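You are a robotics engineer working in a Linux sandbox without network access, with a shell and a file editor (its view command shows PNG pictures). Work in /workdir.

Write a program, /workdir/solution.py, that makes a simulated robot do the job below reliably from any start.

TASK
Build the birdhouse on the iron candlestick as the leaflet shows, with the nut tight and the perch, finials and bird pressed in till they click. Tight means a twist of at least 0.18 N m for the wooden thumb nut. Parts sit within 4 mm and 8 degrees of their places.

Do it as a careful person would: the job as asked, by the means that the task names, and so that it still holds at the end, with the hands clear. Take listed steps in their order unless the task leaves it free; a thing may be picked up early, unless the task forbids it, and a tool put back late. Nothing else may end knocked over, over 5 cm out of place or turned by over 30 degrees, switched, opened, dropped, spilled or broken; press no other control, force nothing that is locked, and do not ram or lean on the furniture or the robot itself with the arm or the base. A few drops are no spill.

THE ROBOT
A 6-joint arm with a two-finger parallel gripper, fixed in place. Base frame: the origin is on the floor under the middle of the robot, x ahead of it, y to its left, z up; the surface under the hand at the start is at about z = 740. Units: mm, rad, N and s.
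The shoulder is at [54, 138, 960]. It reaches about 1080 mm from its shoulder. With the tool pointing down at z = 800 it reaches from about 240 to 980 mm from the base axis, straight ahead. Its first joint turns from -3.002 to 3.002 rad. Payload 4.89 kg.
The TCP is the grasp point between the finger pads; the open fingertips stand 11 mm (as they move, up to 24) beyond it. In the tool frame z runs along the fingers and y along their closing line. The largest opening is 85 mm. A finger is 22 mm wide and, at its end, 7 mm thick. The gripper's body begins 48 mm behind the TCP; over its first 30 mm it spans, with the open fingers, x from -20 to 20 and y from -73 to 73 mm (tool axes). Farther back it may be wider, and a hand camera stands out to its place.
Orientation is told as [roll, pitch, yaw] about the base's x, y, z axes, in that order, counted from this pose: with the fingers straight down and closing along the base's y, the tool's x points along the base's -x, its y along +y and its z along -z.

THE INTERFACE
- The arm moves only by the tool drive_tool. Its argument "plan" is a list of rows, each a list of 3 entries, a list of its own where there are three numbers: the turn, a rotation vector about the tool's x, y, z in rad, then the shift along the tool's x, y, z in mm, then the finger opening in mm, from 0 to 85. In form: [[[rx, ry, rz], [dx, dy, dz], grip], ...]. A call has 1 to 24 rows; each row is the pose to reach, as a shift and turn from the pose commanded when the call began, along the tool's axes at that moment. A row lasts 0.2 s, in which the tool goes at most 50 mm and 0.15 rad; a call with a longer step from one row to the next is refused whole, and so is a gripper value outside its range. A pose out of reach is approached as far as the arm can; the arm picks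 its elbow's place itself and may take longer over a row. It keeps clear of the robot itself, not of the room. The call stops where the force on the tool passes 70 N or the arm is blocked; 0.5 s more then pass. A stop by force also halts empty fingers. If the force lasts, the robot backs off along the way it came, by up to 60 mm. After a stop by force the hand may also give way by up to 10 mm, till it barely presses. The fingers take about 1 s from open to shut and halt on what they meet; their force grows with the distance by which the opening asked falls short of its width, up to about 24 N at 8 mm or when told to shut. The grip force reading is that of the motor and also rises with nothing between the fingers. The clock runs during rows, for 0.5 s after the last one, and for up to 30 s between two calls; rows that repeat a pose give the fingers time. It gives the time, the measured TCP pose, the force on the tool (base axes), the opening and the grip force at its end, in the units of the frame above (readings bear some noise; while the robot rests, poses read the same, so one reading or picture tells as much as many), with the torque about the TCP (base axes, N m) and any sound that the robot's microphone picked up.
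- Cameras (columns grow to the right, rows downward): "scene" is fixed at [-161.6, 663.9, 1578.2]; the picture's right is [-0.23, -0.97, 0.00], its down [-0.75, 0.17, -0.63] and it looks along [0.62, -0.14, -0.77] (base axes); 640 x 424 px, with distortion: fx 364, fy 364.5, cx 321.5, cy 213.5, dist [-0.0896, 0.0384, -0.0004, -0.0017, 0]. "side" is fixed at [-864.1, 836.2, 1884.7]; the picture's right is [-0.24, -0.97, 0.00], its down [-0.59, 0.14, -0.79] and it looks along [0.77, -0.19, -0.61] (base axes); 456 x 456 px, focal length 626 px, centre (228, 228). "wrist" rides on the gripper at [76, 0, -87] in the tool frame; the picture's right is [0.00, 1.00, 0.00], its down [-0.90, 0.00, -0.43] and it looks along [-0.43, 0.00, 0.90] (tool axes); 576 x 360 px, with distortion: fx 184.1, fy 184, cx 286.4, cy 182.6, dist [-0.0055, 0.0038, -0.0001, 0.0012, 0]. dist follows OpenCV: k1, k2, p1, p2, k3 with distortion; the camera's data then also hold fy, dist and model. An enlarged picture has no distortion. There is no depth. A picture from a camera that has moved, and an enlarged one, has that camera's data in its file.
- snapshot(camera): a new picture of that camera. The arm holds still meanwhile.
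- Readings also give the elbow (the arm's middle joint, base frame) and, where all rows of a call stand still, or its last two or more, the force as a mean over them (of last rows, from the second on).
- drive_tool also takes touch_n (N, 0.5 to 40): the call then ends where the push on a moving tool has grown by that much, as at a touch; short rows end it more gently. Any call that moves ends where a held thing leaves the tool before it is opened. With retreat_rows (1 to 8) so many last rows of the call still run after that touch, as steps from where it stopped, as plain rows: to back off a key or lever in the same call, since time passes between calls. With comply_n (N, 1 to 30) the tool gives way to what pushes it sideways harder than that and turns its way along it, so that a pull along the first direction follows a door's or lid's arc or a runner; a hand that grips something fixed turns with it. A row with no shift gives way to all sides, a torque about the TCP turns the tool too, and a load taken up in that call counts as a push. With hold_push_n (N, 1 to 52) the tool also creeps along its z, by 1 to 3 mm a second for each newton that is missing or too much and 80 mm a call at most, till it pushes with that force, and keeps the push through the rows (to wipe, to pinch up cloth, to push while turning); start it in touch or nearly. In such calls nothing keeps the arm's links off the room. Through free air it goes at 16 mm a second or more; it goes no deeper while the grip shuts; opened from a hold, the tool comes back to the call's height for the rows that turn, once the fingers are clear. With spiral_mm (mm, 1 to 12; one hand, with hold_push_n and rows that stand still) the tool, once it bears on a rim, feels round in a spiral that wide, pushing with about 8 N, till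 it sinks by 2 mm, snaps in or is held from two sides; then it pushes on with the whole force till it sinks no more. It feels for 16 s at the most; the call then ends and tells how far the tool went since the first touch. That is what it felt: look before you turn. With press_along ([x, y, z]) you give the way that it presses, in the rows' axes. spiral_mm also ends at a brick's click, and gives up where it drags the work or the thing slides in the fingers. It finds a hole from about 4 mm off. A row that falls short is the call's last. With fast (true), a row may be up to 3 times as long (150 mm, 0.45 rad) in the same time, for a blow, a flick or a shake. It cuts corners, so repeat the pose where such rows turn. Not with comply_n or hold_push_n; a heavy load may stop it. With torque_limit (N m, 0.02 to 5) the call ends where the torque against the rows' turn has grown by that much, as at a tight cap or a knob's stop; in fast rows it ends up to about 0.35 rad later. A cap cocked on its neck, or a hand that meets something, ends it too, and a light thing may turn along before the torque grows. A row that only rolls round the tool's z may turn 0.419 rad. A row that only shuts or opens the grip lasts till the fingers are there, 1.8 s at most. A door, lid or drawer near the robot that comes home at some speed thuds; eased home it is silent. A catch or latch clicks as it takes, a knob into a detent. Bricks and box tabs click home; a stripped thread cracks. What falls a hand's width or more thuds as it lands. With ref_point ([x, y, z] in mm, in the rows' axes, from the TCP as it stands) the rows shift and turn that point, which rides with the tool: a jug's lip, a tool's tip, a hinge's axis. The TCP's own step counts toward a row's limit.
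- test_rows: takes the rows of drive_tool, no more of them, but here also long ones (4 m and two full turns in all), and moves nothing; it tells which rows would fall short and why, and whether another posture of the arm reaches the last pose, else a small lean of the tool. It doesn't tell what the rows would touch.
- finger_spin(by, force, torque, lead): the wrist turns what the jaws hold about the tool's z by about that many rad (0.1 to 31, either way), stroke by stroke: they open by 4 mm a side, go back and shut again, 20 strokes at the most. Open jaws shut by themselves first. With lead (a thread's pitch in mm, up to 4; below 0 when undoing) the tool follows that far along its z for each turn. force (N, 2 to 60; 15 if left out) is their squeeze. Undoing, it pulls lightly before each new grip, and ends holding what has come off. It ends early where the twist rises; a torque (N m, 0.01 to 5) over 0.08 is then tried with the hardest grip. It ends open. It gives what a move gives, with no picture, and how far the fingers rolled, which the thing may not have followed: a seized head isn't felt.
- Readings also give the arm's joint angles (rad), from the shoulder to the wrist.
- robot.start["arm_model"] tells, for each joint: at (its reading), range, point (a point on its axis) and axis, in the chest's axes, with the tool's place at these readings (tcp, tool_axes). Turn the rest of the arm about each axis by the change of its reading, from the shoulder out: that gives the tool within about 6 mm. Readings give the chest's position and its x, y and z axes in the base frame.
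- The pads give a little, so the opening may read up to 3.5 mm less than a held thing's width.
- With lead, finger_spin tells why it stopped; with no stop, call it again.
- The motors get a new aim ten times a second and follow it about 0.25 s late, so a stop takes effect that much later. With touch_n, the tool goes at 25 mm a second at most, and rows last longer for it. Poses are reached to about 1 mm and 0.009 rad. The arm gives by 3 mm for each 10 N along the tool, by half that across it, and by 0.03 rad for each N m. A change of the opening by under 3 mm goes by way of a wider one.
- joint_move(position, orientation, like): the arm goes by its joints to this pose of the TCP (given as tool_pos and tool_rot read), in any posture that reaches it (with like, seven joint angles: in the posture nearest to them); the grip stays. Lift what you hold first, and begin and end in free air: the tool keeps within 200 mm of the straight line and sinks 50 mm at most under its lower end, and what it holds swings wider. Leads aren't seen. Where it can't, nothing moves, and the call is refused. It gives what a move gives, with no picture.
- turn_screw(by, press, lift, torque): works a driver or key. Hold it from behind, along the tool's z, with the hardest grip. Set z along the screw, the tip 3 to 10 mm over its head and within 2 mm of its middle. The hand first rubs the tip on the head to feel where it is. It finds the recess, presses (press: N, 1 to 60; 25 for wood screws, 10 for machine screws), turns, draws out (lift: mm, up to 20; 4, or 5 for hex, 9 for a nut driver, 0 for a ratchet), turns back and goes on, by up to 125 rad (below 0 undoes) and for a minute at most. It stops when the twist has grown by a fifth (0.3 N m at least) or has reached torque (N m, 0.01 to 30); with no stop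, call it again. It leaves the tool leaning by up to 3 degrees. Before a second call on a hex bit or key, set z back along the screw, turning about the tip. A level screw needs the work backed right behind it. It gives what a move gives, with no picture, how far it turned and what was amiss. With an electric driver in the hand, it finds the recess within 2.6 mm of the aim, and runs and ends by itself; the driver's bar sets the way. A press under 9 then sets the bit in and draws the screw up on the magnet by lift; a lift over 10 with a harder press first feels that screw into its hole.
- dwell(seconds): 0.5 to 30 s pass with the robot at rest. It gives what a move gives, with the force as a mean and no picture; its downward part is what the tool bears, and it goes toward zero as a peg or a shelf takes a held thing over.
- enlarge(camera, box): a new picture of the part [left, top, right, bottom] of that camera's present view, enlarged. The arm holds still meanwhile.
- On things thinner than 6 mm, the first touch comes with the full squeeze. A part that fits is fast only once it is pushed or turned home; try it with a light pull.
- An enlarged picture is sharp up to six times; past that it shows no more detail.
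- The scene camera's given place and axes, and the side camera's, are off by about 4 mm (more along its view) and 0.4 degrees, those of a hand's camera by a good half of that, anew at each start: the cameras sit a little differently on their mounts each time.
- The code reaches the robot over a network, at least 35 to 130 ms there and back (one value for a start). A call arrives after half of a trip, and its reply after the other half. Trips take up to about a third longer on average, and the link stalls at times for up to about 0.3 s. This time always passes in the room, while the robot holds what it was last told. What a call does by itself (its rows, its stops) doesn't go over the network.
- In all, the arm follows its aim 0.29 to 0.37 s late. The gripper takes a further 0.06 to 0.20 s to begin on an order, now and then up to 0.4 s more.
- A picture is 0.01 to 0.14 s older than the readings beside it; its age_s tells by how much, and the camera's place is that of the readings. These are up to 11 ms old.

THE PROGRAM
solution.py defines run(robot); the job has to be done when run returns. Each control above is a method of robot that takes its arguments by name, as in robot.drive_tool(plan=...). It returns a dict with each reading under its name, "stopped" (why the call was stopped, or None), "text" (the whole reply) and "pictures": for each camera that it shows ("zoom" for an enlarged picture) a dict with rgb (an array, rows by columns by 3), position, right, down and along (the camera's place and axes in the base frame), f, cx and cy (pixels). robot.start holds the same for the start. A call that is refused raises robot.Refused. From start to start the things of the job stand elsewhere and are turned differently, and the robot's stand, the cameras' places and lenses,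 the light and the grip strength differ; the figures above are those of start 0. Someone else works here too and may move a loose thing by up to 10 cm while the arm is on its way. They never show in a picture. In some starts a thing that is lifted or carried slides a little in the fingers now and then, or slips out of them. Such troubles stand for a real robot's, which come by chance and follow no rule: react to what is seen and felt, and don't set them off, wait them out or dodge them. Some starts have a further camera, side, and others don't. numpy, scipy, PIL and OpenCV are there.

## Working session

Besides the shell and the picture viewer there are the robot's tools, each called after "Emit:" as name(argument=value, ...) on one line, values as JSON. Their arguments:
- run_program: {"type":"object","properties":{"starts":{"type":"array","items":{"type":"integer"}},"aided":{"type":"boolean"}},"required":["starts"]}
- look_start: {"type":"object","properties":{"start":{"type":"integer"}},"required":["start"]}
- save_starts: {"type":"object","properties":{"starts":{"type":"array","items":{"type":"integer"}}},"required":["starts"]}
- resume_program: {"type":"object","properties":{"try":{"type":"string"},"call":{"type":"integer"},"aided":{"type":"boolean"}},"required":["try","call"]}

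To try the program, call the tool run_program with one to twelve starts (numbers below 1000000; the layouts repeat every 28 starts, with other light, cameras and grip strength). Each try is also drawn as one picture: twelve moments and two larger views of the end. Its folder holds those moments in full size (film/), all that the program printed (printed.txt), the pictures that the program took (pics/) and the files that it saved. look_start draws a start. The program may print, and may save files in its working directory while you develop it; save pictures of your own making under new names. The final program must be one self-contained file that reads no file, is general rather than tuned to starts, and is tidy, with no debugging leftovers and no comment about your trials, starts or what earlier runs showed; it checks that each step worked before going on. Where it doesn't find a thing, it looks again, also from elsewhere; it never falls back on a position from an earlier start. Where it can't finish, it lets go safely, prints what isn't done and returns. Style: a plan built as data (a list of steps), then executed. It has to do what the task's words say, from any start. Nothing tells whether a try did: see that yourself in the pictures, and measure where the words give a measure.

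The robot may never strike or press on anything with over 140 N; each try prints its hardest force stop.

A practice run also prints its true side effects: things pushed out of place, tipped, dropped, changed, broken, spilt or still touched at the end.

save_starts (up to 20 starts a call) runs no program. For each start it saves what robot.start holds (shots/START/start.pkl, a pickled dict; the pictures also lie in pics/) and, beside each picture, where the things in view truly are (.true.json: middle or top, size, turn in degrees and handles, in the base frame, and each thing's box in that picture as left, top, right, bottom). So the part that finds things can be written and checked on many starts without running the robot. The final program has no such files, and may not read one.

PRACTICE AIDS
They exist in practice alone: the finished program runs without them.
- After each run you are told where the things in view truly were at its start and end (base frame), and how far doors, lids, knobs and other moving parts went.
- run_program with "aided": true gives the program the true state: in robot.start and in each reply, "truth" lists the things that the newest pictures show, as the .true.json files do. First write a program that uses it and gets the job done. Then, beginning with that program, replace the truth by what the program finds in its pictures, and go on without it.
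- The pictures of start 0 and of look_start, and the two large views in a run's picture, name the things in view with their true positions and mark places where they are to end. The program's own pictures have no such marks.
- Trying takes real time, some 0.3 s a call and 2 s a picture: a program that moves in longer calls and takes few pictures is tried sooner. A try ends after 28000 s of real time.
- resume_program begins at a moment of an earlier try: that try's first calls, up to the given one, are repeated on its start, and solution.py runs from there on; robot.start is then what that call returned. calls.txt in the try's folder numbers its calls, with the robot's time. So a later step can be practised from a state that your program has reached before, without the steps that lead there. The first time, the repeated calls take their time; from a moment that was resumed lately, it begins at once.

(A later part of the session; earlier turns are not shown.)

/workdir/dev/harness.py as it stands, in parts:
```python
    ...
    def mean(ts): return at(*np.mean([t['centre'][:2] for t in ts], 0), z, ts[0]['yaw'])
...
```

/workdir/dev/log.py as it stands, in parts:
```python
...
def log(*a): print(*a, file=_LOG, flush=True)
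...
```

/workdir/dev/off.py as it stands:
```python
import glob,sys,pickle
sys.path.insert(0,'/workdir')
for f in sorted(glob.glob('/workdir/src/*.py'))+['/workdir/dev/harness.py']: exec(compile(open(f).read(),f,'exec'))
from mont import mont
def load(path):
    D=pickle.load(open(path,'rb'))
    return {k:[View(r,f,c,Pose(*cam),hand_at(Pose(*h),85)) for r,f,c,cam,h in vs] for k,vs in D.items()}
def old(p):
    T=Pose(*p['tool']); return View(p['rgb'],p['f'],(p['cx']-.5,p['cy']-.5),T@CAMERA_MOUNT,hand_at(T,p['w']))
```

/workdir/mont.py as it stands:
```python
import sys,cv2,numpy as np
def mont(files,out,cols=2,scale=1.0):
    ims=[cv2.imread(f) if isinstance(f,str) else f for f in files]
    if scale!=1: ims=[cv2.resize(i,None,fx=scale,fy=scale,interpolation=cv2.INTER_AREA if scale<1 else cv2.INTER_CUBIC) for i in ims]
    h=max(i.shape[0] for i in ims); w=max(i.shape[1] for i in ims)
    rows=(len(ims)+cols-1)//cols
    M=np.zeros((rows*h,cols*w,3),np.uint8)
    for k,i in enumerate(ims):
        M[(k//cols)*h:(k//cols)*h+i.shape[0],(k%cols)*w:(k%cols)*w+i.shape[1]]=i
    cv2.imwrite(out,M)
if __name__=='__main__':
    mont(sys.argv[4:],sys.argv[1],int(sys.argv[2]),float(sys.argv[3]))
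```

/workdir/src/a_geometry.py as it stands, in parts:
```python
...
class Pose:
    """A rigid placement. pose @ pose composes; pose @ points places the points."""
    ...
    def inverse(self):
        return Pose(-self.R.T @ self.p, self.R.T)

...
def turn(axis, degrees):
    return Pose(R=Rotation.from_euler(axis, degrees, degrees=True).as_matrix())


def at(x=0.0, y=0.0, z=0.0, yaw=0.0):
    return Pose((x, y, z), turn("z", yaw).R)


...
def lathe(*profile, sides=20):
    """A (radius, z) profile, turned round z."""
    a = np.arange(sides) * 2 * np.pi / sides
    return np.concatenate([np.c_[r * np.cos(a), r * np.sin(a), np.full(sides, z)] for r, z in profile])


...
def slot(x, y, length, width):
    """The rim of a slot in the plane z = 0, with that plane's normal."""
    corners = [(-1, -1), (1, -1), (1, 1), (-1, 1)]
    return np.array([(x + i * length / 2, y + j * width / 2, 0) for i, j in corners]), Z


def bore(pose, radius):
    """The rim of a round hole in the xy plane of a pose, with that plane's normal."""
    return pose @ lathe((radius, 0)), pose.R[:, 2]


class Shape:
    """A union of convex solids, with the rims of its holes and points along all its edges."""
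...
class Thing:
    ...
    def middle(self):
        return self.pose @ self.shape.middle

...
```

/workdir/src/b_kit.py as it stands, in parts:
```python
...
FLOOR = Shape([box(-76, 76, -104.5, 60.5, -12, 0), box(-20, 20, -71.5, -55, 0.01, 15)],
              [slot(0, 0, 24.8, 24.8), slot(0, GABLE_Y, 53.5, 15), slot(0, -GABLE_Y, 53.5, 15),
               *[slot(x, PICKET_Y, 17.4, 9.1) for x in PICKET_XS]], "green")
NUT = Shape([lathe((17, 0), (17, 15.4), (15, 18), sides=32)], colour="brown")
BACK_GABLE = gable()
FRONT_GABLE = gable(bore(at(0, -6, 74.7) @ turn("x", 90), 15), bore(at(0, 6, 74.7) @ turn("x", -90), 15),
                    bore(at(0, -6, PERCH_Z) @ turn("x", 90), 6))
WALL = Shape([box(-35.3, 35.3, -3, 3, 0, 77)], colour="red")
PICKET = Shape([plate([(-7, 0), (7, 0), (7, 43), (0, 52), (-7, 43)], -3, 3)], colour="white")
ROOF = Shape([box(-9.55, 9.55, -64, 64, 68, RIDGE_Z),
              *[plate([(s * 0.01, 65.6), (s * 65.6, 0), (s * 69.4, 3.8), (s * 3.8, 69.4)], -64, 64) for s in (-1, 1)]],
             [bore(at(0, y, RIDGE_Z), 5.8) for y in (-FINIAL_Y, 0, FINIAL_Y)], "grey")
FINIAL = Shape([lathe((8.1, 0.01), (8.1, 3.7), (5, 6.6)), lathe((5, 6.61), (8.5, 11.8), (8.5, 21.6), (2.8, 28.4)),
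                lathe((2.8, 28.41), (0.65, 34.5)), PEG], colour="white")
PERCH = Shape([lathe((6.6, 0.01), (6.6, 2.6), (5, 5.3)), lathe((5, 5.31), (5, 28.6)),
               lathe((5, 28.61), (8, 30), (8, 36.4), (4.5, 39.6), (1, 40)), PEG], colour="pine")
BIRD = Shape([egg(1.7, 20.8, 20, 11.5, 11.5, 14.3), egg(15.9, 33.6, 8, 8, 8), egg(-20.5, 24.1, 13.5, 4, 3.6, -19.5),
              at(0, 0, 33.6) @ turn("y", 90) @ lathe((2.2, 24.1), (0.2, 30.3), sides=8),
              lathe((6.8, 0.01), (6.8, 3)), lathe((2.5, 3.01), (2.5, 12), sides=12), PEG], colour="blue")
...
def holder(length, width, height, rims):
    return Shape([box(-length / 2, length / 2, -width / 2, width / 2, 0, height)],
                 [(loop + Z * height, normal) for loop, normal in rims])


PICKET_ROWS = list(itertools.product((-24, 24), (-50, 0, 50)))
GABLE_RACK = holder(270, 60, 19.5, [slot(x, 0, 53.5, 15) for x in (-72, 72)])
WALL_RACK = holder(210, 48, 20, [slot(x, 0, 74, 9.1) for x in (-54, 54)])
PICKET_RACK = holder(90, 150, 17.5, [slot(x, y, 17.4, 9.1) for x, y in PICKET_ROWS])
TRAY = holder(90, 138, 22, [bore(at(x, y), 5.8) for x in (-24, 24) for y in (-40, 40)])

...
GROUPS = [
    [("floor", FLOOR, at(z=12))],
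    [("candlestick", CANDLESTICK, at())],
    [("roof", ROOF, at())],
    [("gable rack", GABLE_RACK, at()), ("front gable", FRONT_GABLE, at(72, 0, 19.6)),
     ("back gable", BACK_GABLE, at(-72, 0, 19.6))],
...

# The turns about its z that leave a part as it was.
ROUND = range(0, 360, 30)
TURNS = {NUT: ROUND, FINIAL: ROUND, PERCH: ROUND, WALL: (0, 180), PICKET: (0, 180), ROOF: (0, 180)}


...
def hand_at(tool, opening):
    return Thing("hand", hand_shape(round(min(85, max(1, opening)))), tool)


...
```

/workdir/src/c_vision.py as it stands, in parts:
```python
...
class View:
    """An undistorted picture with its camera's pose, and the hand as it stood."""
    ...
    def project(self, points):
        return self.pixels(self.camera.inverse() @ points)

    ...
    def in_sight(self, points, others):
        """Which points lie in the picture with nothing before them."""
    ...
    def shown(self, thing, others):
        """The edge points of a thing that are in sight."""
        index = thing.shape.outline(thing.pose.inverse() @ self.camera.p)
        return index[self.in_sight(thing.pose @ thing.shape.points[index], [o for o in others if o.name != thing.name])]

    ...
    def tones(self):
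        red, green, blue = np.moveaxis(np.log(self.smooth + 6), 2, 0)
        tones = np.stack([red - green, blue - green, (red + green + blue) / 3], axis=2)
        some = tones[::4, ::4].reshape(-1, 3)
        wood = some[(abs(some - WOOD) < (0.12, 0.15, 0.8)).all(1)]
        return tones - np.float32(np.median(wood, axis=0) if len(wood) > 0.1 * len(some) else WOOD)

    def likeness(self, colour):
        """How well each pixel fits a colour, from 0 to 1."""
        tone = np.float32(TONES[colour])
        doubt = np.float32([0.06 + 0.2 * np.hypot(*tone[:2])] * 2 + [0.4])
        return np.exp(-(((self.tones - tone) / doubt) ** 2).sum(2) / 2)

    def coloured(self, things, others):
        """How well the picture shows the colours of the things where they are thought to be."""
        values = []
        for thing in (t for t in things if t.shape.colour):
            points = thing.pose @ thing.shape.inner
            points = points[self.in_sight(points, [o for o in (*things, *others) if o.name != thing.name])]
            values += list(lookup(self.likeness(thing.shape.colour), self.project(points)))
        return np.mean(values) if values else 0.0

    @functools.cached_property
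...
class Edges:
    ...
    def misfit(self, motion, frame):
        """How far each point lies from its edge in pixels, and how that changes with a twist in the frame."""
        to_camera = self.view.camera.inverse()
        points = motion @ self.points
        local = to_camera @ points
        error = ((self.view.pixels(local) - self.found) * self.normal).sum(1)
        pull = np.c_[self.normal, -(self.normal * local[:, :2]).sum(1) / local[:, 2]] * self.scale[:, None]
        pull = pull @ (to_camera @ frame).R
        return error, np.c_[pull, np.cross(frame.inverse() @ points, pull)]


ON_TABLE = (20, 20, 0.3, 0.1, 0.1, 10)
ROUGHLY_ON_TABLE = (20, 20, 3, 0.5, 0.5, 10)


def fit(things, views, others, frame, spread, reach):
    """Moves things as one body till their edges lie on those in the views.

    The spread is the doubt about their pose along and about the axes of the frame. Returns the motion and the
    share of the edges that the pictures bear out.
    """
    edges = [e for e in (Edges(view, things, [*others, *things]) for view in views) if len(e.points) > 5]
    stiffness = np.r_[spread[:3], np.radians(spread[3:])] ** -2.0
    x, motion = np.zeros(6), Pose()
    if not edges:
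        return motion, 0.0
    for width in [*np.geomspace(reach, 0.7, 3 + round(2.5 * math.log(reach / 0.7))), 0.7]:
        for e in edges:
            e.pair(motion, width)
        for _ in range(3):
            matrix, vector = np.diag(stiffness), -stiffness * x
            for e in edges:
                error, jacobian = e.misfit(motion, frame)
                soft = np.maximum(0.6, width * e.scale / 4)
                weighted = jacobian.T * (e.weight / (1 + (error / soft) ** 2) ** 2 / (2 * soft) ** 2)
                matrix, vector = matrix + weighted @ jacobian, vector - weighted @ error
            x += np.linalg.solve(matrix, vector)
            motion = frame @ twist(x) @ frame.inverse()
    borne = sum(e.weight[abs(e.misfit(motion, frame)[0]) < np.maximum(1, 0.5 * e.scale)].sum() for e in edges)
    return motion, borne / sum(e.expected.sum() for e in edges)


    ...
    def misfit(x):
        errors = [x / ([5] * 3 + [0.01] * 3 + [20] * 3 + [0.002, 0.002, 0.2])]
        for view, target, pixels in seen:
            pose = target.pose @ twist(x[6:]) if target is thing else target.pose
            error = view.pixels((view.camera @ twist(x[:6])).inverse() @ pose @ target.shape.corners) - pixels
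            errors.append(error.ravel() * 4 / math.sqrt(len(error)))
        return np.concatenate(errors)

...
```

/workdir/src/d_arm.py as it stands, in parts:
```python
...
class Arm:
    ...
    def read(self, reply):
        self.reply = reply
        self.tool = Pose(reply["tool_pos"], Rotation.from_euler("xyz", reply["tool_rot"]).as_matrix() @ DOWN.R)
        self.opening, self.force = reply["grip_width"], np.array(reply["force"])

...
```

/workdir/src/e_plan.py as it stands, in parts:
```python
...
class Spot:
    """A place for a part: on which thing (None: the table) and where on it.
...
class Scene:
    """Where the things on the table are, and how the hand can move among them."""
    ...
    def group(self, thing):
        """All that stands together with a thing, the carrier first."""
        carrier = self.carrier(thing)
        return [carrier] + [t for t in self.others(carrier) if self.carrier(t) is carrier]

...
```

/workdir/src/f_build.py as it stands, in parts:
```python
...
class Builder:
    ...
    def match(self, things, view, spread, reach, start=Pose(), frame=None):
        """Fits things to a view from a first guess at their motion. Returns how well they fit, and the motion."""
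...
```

View /tmp/m.png

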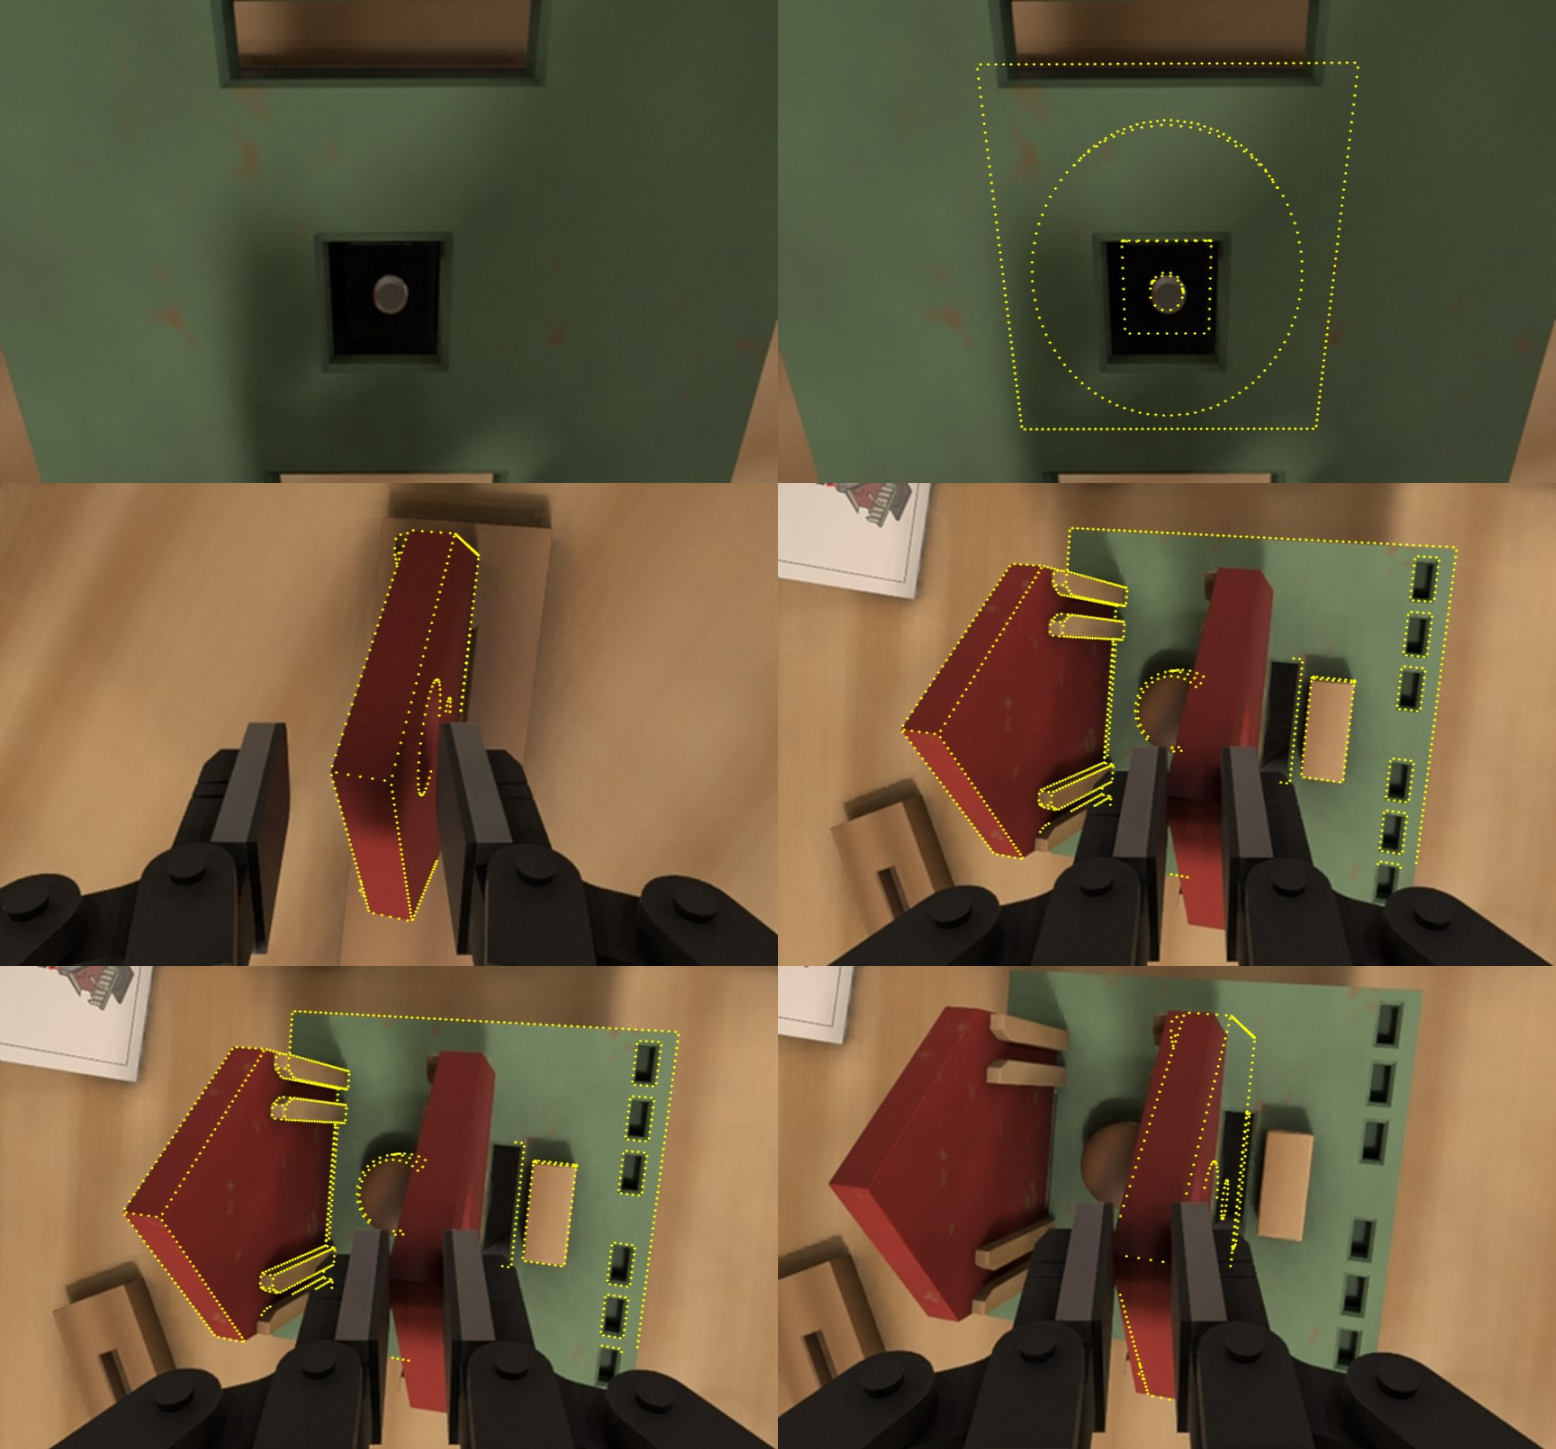

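```bash
cd /workdir && cat >> dev/off.py <<'EOF'

class _B: pass
SHAPES = {n: s for g in GROUPS for n, s, p in g}
def load_w(path):
    rgb, f, c, cam, h, opening, st = pickle.load(open(path, 'rb'))
    view = View(rgb, f, c, Pose(*cam), hand_at(Pose(*h), opening))
    things = {n: Thing(n, SHAPES[n], Pose(*p)) for n, p in st['W'].items()}
    return view, things, st
def scene_of(st):
    sc = Scene(st['table']); sc.things = {n: Thing(n, SHAPES[n], Pose(*p)) for n, p in st['W'].items()}
    sc.spots = {n: s and Spot(s[0], Pose(*s[1]), *s[2:]) for n, s in st['spots'].items()}
    return sc
EOF
cat > dev/q1.py <<'EOF'
exec(open('/workdir/dev/off.py').read())
import re
for run in sys.argv[1:]:
  for f in sorted(glob.glob(f'runs/{run}/w*.pkl'))[5:]:
    view, T, st = load_w(f)
    if view.rgb.shape[1] > 1000: continue
    out = []
    for t in T.values():
        if not t.shape.colour or t.name == 'leaflet': continue
        pts = t.pose @ t.shape.inner
        seen = view.in_sight(pts, [o for o in T.values() if o is not t])
        if seen.sum() < 20: continue
        px = view.project(pts[seen]).round().astype(int)
        tone = np.median(view.tones[px[:,1], px[:,0]], 0)
        out.append(f"{t.name}:{view.coloured([t], list(T.values())):.2f}({tone[0]:.2f},{tone[1]:.2f},{tone[2]:.1f})")
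    some = view.tones[::4, ::4].reshape(-1,3); raw = np.log(view.smooth[0,0]+6); off = np.array([raw[0]-raw[1], raw[2]-raw[1], raw.mean()]) - view.tones[0,0]
    print(f[-9:-4], off, ' '.join(out[:5]))
EOF
timeout 300 python3 -u dev/q1.py 018_start2 | cut -c1-230
```

```text
w0030 [ 0.27 -0.38  4.66] floor:0.77(-0.39,0.06,-0.1)
w0034 [ 0.26 -0.38  4.82] floor:0.68(-0.38,0.06,-0.2)
w0042 [ 0.29 -0.39  4.77] candlestick:0.86(-0.18,0.29,-0.8)
w0046 [ 0.3  -0.42  4.66] floor:0.78(-0.39,0.05,-0.1) front gable:0.75(0.71,0.17,-0.9) wall 2:0.77(0.75,0.21,-0.3)
w0051 [ 0.3  -0.42  4.66] floor:0.79(-0.39,0.05,-0.0)
w0057 [ 0.3  -0.42  4.54] floor:0.78(-0.38,0.05,-0.0) wall 2:0.75(0.76,0.19,-0.4)
w0061 [ 0.26 -0.38  4.56] nut:0.67(0.09,0.01,-0.4)
w0065 [ 0.27 -0.38  4.54] nut:0.66(0.09,0.01,-0.4)
w0069 [ 0.27 -0.37  4.54] nut:0.48(0.04,0.04,-0.6)
w0076 [ 0.29 -0.4   4.62] floor:0.73(-0.38,0.05,-0.1) front gable:0.65(0.73,0.15,-0.9) wall 2:0.70(0.72,0.19,-0.4) nut:0.33(0.07,0.04,-0.9)
w0078 [ 0.35 -0.34  4.07] nut:0.26(0.01,-0.01,-0.0)
w0087 [ 0.35 -0.38  4.1 ] floor:0.61(-0.43,0.01,0.3) nut:0.39(0.03,0.00,0.0)
w0091 [ 0.29 -0.39  4.66] front gable:0.69(0.63,0.18,-0.8) back gable:0.70(0.61,0.22,-0.5) perch:0.42(0.04,-0.09,-0.3) finial 1:0.53(-0.14,0.11,0.0) bird:0.80(-0.59,0.64,-0.1)
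w0095 [ 0.29 -0.38  4.59] back gable:0.76(0.63,0.22,-0.5) bird:0.80(-0.59,0.63,-0.1)
w0103 [ 0.28 -0.39  4.56] floor:0.62(-0.35,0.05,-0.1) back gable:0.44(0.55,0.26,-0.3) nut:0.55(0.08,0.07,-0.5)
w0105 [ 0.32 -0.44  4.5 ] floor:0.65(-0.39,0.10,-0.0) back gable:0.29(0.51,0.31,-0.2) nut:0.46(0.04,0.12,-0.4)
w0111 [ 0.32 -0.45  4.43] floor:0.61(-0.39,0.11,-0.0) back gable:0.47(0.55,0.30,-0.1) nut:0.44(0.04,0.13,-0.3)
w0115 [ 0.3  -0.39  4.51] front gable:0.61(0.60,0.25,-0.3) finial 1:0.75(-0.16,0.16,0.3)
w0119 [ 0.29 -0.38  4.57] front gable:0.60(0.59,0.24,-0.3)
w0126 [ 0.29 -0.4   4.54] floor:0.53(-0.34,0.05,-0.3) front gable:0.39(0.57,0.28,-0.2) back gable:0.58(0.74,0.15,-0.8) nut:0.39(0.12,0.02,-0.7)
w0128 [ 0.28 -0.38  4.71] floor:0.35(-0.32,0.02,-0.4) front gable:0.55(0.59,0.25,-0.3) back gable:0.48(0.75,0.13,-0.9) nut:0.25(0.13,-0.01,-0.8)
w0134 [ 0.27 -0.37  4.74] floor:0.32(-0.31,0.01,-0.4) front gable:0.55(0.59,0.25,-0.2) back gable:0.57(0.72,0.14,-0.8) nut:0.37(0.12,0.01,-0.7)
w0139 [ 0.32 -0.41  4.56] wall 1:0.53(0.58,0.18,-0.2) wall 2:0.56(0.60,0.24,-0.3) picket 2:0.65(-0.12,0.16,-0.0) picket 3:0.63(-0.09,0.15,0.2) picket 4:0.63(-0.11,0.15,0.0)
w0143 [ 0.34 -0.42  4.58] wall 2:0.44(0.47,0.28,-0.8)
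w0149 [ 0.31 -0.42  4.54] floor:0.48(-0.34,0.07,-0.3) roof:0.83(-0.25,0.34,-0.1) front gable:0.67(0.59,0.24,-0.5) back gable:0.43(0.74,0.15,-0.9) wall 1:0.64(0.73,0.21,-0.2)
w0151 [ 0.33 -0.45  4.6 ] front gable:0.52(0.55,0.31,-0.3) back gable:0.46(0.70,0.20,-0.9) wall 2:0.54(0.60,0.28,-0.7) nut:0.53(0.07,0.08,-0.6)
w0157 [ 0.34 -0.46  4.6 ] front gable:0.60(0.57,0.29,-0.6) back gable:0.33(0.64,0.21,-1.1) wall 2:0.76(0.63,0.29,-0.5) nut:0.10(0.10,0.12,-1.1)
w0162 [ 0.32 -0.42  4.65] wall 1:0.71(0.68,0.22,-0.3) picket 1:0.56(-0.13,0.18,-0.2) picket 2:0.50(-0.11,0.16,-0.1) picket 3:0.63(-0.11,0.15,0.1) picket 4:0.57(-0.11,0.15,-0.0)
w0166 [ 0.33 -0.43  4.74] wall 1:0.37(0.52,0.29,-1.0)
w0175 [ 0.3  -0.41  4.71] floor:0.35(-0.33,0.06,-0.4) roof:0.65(-0.24,0.34,-0.5) front gable:0.72(0.58,0.24,-0.6) back gable:0.25(0.76,0.16,-1.3) wall 1:0.56(0.62,0.26,-0.7)
w0177 [ 0.32 -0.44  4.7 ] front gable:0.67(0.59,0.27,-0.5) back gable:0.30(0.73,0.17,-1.2) wall 1:0.55(0.60,0.27,-0.7) wall 2:0.37(0.65,0.23,-1.1) nut:0.11(0.21,0.05,-1.3)
w0183 [ 0.31 -0.43  4.75] front gable:0.71(0.59,0.25,-0.5) back gable:0.18(0.70,0.20,-1.3) wall 1:0.81(0.63,0.26,-0.5) wall 2:0.33(0.68,0.23,-1.2) nut:0.01(0.34,0.02,-1.4)
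w0188 [ 0.28 -0.38  4.53] perch:0.83(-0.00,-0.02,0.3) finial 1:0.76(-0.16,0.14,0.3) finial 2:0.68(-0.17,0.17,0.6) bird:0.90(-0.61,0.64,-0.0)
w0192 [ 0.3  -0.38  4.48] perch:0.77(-0.02,-0.02,0.1)
w0199 [ 0.29 -0.42  4.41] floor:0.74(-0.38,0.11,-0.2) candlestick:0.63(-0.14,0.25,-0.9) perch:0.02(0.05,-0.12,-1.0)
w0201 [ 0.27 -0.37  4.6 ] candlestick:0.47(-0.12,0.20,-1.1) perch:0.02(0.08,-0.21,-1.0)
w0203 [ 0.27 -0.4   4.69] perch:0.14(0.07,-0.11,-0.5)
```

```bash
cd /workdir && cat dev/p1.py && ls shots | tr '\n' ' ' && cat runs/018_start2/printed.txt >/dev/null; ls /tmp/bash_jobs.* | tail -3; python3 - <<'EOF'
import pickle
s = pickle.load(open('/workdir/shots/2/start.pkl','rb'))
print([k for k in s], list(s['pictures']))
print(s['text'][:1500])
EOF
```

```text
exec(open('/workdir/dev/off.py').read())
def desc(m):
    g=m.grasp; z=g.tool.R[:,2]; y=g.tool.R[:,1]
    return '%.1f off%.0f lean%.0f w%.0f play%.0f,%.0f'%(m.cost,math.degrees(math.acos(-z[2])),math.degrees(math.asin(y[2])),g.width,m.pick_lean.angle(),m.put_lean.angle())
for s in map(int,sys.argv[1:]):
    S=Scene(740.4); S.things=seeds(s); Builder.face_robot(None,S.things['candlestick'])
    done=set(); out=[]; t0=_time.time()
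    for st in PLAN:
        t=min([t for t in S.things.values() if t.shape is st.shape and t.name not in done],key=lambda t:polar(t.pose.p)[0])
        for k in range(3):
            try: m=S.next_move(t,st.spot)
            except Trouble: out.append(t.name+' NONE'); break
            if m.cost>3 or m.spot is not st.spot: out.append(f'{t.name}{"" if m.spot is st.spot else " via "+m.spot.base}: '+desc(m))
            t.pose=S.pose_of(m.spot); S.spots[t.name]=m.spot
            if m.spot is st.spot: break
        t.pose=S.pose_of(st.spot); done.add(t.name)
    print(s,'t%.0f'%(_time.time()-t0),' | '.join(out),flush=True)
0 1 10 11 12 13 2 3 4 5 6 7 8 9 84ec2bc93d87
c639e7fa28fa
['stopped', 'text', 'time_s', 'tool_pos', 'tool_rot', 'force', 'torque', 'grip_width', 'gripper_force', 'joint angles', 'elbow', 'chest position', 'chest axes', 'pictures', 'arm_model'] ['scene', 'wrist', 'side']
time_s: 0.0
tool_pos: [227.0, 400.3, 1075.7]
tool_rot: [0.0, 0.0, 0.0]
force: [0.3, 0.2, 0.6]
torque: [-0.02, 0.0, 0.01]
grip_width: 85.3
gripper_force: 0.0
joint angles: [0.862, -0.176, 0.0, 1.902, 1.726, 1.571, 0.862]
elbow: [4.9, -52.8, 1375.8]
chest position: [0.0, -0.1, 960.1]
chest axes: [[1.0, 0.0, 0.0], [0.0, 1.0, 0.0], [0.0, 0.0, 1.0]]
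```

```bash
cd /workdir && python3 mont.py /tmp/m.png 3 0.6 runs/018_start2/v007*.jpg runs/018_start2/v011*.jpg runs/018_start2/v013*.jpg runs/018_start2/v014*.jpg runs/018_start2/v025*.jpg runs/018_start2/v027*.jpg runs/018_start2/v034*.jpg runs/018_start2/v038*.jpg runs/018_start2/v015*.jpg
```

```text
(no output)
```

View /tmp/m.png

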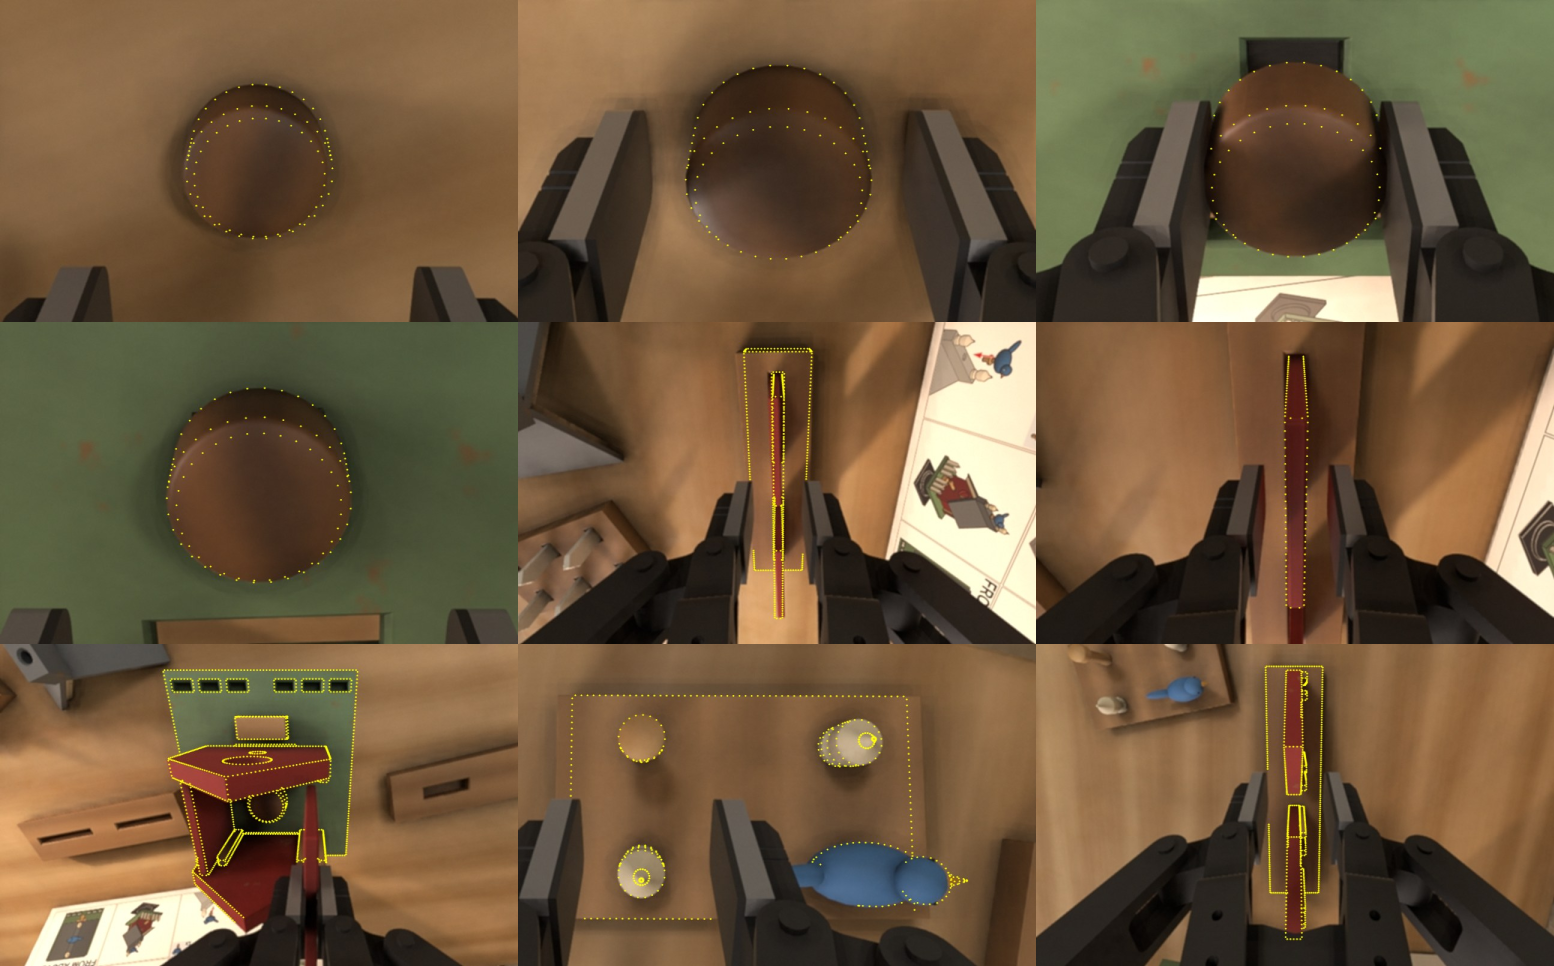

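```bash
cd /workdir && cat > dev/q2.py <<'EOF'
exec(open('/workdir/dev/off.py').read())
W = [load_w(f) for f in sorted(glob.glob('runs/018_start[123]/w*.pkl'))]
def views_of(name, lo=60):
    out = []
    for view, T, st in W:
        if 'table' not in st or name not in T or st['table'] == 740.0: continue
        t = T[name]
        if len(view.shown(t, list(T.values()))) > lo and np.linalg.norm(view.camera.p - t.pose.p) < 420: out.append((view, T, st))
    return out
def score(name, shape, vs):
    qs = []
    for view, T, st in vs:
        t = Thing(name, shape, T[name].pose)
        others = [o for o in T.values() if o.name != name]
        qs.append(fit([t], [view], others, t.pose, (1.5, 1.5, 0.3, 0.1, 0.1, 0.7), 2.5)[1])
    return np.mean(qs)
vs = views_of('nut', 40); print('nut views', len(vs))
for prof in [((17,0),(17,15.4),(15,18)), ((17,0),(17,16)), ((17,0),(17,17)), ((17,0),(17,18)), ((17.3,0),(17,16.5)), ((17,0),(16.6,17)), ((17,1),(16.6,17)), ((17,1),(17,16.5))]:
    print(prof, '%.3f' % score('nut', Shape([lathe(*prof, sides=32)]), vs))
def search(name, dims, rims, steps):
    vs = views_of(name); print(name, len(vs))
    best = score(name, holder(*dims, rims), vs)
    for rnd in range(2):
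        for k in range(3):
            for d in steps[k]:
                c = list(dims); c[k] += d / (1 + rnd)
                s = score(name, holder(*c, rims), vs)
                if s > best: best, cand = s, c
                else: continue
                print('  ', c, '%.3f' % s)
                nd = cand
            dims = locals().get('nd', dims)
    print(name, dims, best)
search('tray', [90, 138, 22], [bore(at(x, y), 5.8) for x in (-24, 24) for y in (-40, 40)], [(-4, -2, 2, 4), (4, 8, 10, 12, 14, 16), (-2, -1, 1, 2)])
search('wall rack', [210, 48, 20], [slot(x, 0, 74, 9.1) for x in (-54, 54)], [(-6, -3, 3, 6, 10), (-2, 2, 4, 6), (-2, -1, 1, 2)])
search('gable rack', [270, 60, 19.5], [slot(x, 0, 53.5, 15) for x in (-72, 72)], [(-6, -3, 3, 6, 10), (-4, -2, 2, 4), (-2, -1, 1, 2)])
search('picket rack', [90, 150, 17.5], [slot(x, y, 17.4, 9.1) for x, y in PICKET_ROWS], [(-4, -2, 2, 4), (-4, -2, 2, 4), (-2, -1, 1, 2)])
EOF
timeout 500 python3 -u dev/q2.py
```

```text
nut views 28
((17, 0), (17, 15.4), (15, 18)) 0.489
((17, 0), (17, 16)) 0.719
((17, 0), (17, 17)) 0.635
((17, 0), (17, 18)) 0.557
((17.3, 0), (17, 16.5)) 0.617
((17, 0), (16.6, 17)) 0.697
((17, 1), (16.6, 17)) 0.772
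((17, 1), (17, 16.5)) 0.711
tray 5
   [90, 142.0, 22] 0.627
   [90, 146.0, 22] 0.638
   [90, 148.0, 22] 0.676
   [90, 150.0, 22] 0.739
   [90, 150.0, 21.0] 0.755
tray [90, 150.0, 21.0] 0.7550925718442186
wall rack 17
   [210, 50.0, 20] 0.508
   [210, 52.0, 20] 0.553
   [210, 54.0, 20] 0.592
wall rack [210, 54.0, 20] 0.5919250888489257
gable rack 17
   [270, 60, 19.0] 0.757
gable rack [270, 60, 19.0] 0.7567661700117893
picket rack 2
   [90, 149.0, 17.5] 0.816
   [90, 149.0, 18.0] 0.838
picket rack [90, 149.0, 18.0] 0.8376157075158535
```

```bash
cd /workdir && python3 - <<'EOF'
import re
def sub(path, old, new, count=1):
    s = open(path).read()
    assert old in s, (path, old[:60])
    open(path, 'w').write(s.replace(old, new, count))

k = 'src/b_kit.py'
sub(k, 'NUT = Shape([lathe((17, 0), (17, 15.4), (15, 18), sides=32)], colour="brown")', 'NUT = Shape([lathe((16.9, 0.7), (16.6, 16.8), sides=32)], colour="brown")')
sub(k, 'holder(210, 48, 20,', 'holder(210, 54, 20,')
sub(k, 'holder(90, 138, 22,', 'holder(90, 150, 21.5,')
sub(k, 'holder(90, 150, 17.5,', 'holder(90, 150, 18,')
sub(k, '''# The turns about its z that leave a part as it was.
ROUND = range(0, 360, 30)
TURNS = {NUT: ROUND, FINIAL: ROUND, PERCH: ROUND, WALL: (0, 180), PICKET: (0, 180), ROOF: (0, 180)}
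''', '''# The motions that leave a part as it was.
ROUND, HALF_TURNS = [at(yaw=a) for a in range(0, 360, 30)], [at(), at(yaw=180)]
SYMMETRIES = {FLOOR: [at()], FRONT_GABLE: [at()], BACK_GABLE: [at()], BIRD: [at()], PICKET: HALF_TURNS, ROOF: HALF_TURNS,
              WALL: HALF_TURNS + [at(z=77) @ turn(axis, 180) for axis in "xy"], NUT: ROUND, FINIAL: ROUND, PERCH: ROUND}
''')

v = 'src/c_vision.py'
sub(v, '''        doubt = np.float32([0.06 + 0.2 * np.hypot(*tone[:2])] * 2 + [0.4])
        return np.exp(-(((self.tones - tone) / doubt) ** 2).sum(2) / 2)
''', '''        doubt = np.float32([0.06 + 0.2 * np.hypot(*tone[:2])] * 2 + [0.4])
        return np.exp(-(((self.tones - tone) / doubt) ** 2).sum(2) / 2)
''')
sub(v, '''        return np.mean(values) if values else 0.0
''', '''        return np.mean(np.minimum(1, 4 * np.array(values))) if values else 0.0
''')
sub(v, '''    borne = sum(e.weight[abs(e.misfit(motion, frame)[0]) < np.maximum(1, 0.5 * e.scale)].sum() for e in edges)
    return motion, borne / sum(e.expected.sum() for e in edges)
''', '''    return motion, np.average([e.borne_out(motion, frame) for e in edges], weights=[len(e.points) for e in edges])
''')
sub(v, '''        return error, np.c_[pull, np.cross(frame.inverse() @ points, pull)]
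''', '''        return error, np.c_[pull, np.cross(frame.inverse() @ points, pull)]

    def borne_out(self, motion, frame):
        """The share of the edges that the picture confirms, with the rarer direction counting as much as the other."""
        near = abs(self.misfit(motion, frame)[0]) < np.maximum(1, 0.5 * self.scale)
        found, expected = (np.linalg.det(self.normal.T * w @ self.normal) for w in (self.weight * near, self.expected))
        return math.sqrt(max(0, found) / (expected + 1e-6))
''')
EOF
cat > dev/q3.py <<'EOF'
# true and false scores of group fits on the saved views
exec(open('/workdir/dev/off.py').read())
rng = np.random.default_rng(0)
for run in sys.argv[1:]:
  log = open(f'runs/{run}/log.txt').read()
  for f in sorted(glob.glob(f'runs/{run}/w*.pkl'))[5:]:
    view, T, st = load_w(f)
    if view.rgb.shape[1] > 1000: continue
    b = _B(); b.scene = scene_of(st); T = b.scene.things
    mid = min(T.values(), key=lambda t: np.linalg.norm(view.project(t.middle()) - (288, 180)) + 0.3 * np.linalg.norm(t.middle() - view.camera.p))
    things = b.scene.group(mid)
    true = Builder.match(b, things, view, ON_TABLE, 6)
    false = []
    for d in [(15,0),(-15,0),(0,15),(0,-15),(30,0),(-40,0),(0,30),(0,-48)]:
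        s, m = Builder.match(b, things, view, ON_TABLE, 6, Pose(things[0].pose.R @ (*d, 0)))
        if np.linalg.norm(m @ things[0].middle() - true[1] @ things[0].middle()) > 4: false.append(s)
    print(f[-9:-4], things[0].name, len(things), 'held' if st['held'] else '', '%.2f' % true[0], 'false %.2f' % max(false, default=0), end=' | ')
  print()
EOF
timeout 550 python3 -u dev/q3.py 018_start2 018_start3
```

```text
w0030 floor 1  0.67 false 0.27 | w0034 floor 1  0.64 false 0.33 | w0042 candlestick 1 held 0.68 false 0.22 | w0046 candlestick 1 held 0.00 false 0.01 | w0051 candlestick 1 held 0.00 false 0.01 | w0057 candlestick 2  0.66 false 0.34 | w0061 nut 1  0.84 false 0.23 | w0065 nut 1  0.84 false 0.20 | w0069 nut 1  0.75 false 0.36 | w0076 candlestick 2 held 0.67 false 0.38 | w0078 nut 1 held 0.86 false 0.27 | w0087 candlestick 3  0.83 false 0.16 | w0091 gable rack 3  0.70 false 0.32 | w0095 gable rack 3  0.80 false 0.29 | w0103 candlestick 3 held 0.72 false 0.25 | w0105 back gable 1 held 0.89 false 0.31 | w0111 candlestick 4  0.72 false 0.20 | w0115 gable rack 2  0.70 false 0.30 | w0119 gable rack 2  0.73 false 0.30 | w0126 candlestick 4 held 0.64 false 0.22 | w0128 front gable 1 held 0.84 false 0.33 | w0134 candlestick 5  0.68 false 0.26 | w0139 wall rack 3  0.60 false 0.34 | w0143 wall rack 3  0.70 false 0.42 | w0149 candlestick 5 held 0.67 false 0.22 | w0151 wall 2 1 held 0.70 false 0.54 | w0157 candlestick 6  0.61 false 0.28 | w0162 wall rack 2  0.69 false 0.36 | w0166 wall rack 2  0.67 false 0.32 | w0175 candlestick 6 held 0.56 false 0.19 | w0177 wall 1 1 held 0.66 false 0.68 | w0183 candlestick 7  0.55 false 0.21 | w0188 tray 5  0.77 false 0.20 | w0192 tray 5  0.83 false 0.57 | w0199 candlestick 7 held 0.66 false 0.31 | w0201 perch 1 held 0.30 false 0.01 | w0203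 perch 1 held 0.59 false 0.19 | 
w0030 floor 1  0.74 false 0.31 | w0034 floor 1  0.69 false 0.33 | w0040 candlestick 1 held 0.76 false 0.23 | w0044 candlestick 1 held 0.00 false 0.02 | w0050 candlestick 2  0.73 false 0.34 | w0054 nut 1  0.92 false 0.17 | w0058 nut 1  0.79 false 0.32 | w0065 candlestick 2 held 0.70 false 0.37 | w0067 nut 1 held 0.84 false 0.26 | w0076 candlestick 3  0.85 false 0.16 | w0080 gable rack 3  0.69 false 0.27 | w0084 gable rack 3  0.69 false 0.27 | w0093 candlestick 3 held 0.66 false 0.30 | w0095 back gable 1 held 0.62 false 0.39 | w0101 candlestick 4  0.71 false 0.24 | w0105 gable rack 2  0.73 false 0.22 | w0109 gable rack 2  0.70 false 0.28 | w0116 candlestick 4 held 0.55 false 0.26 | w0118 front gable 1 held 0.18 false 0.18 | 
```

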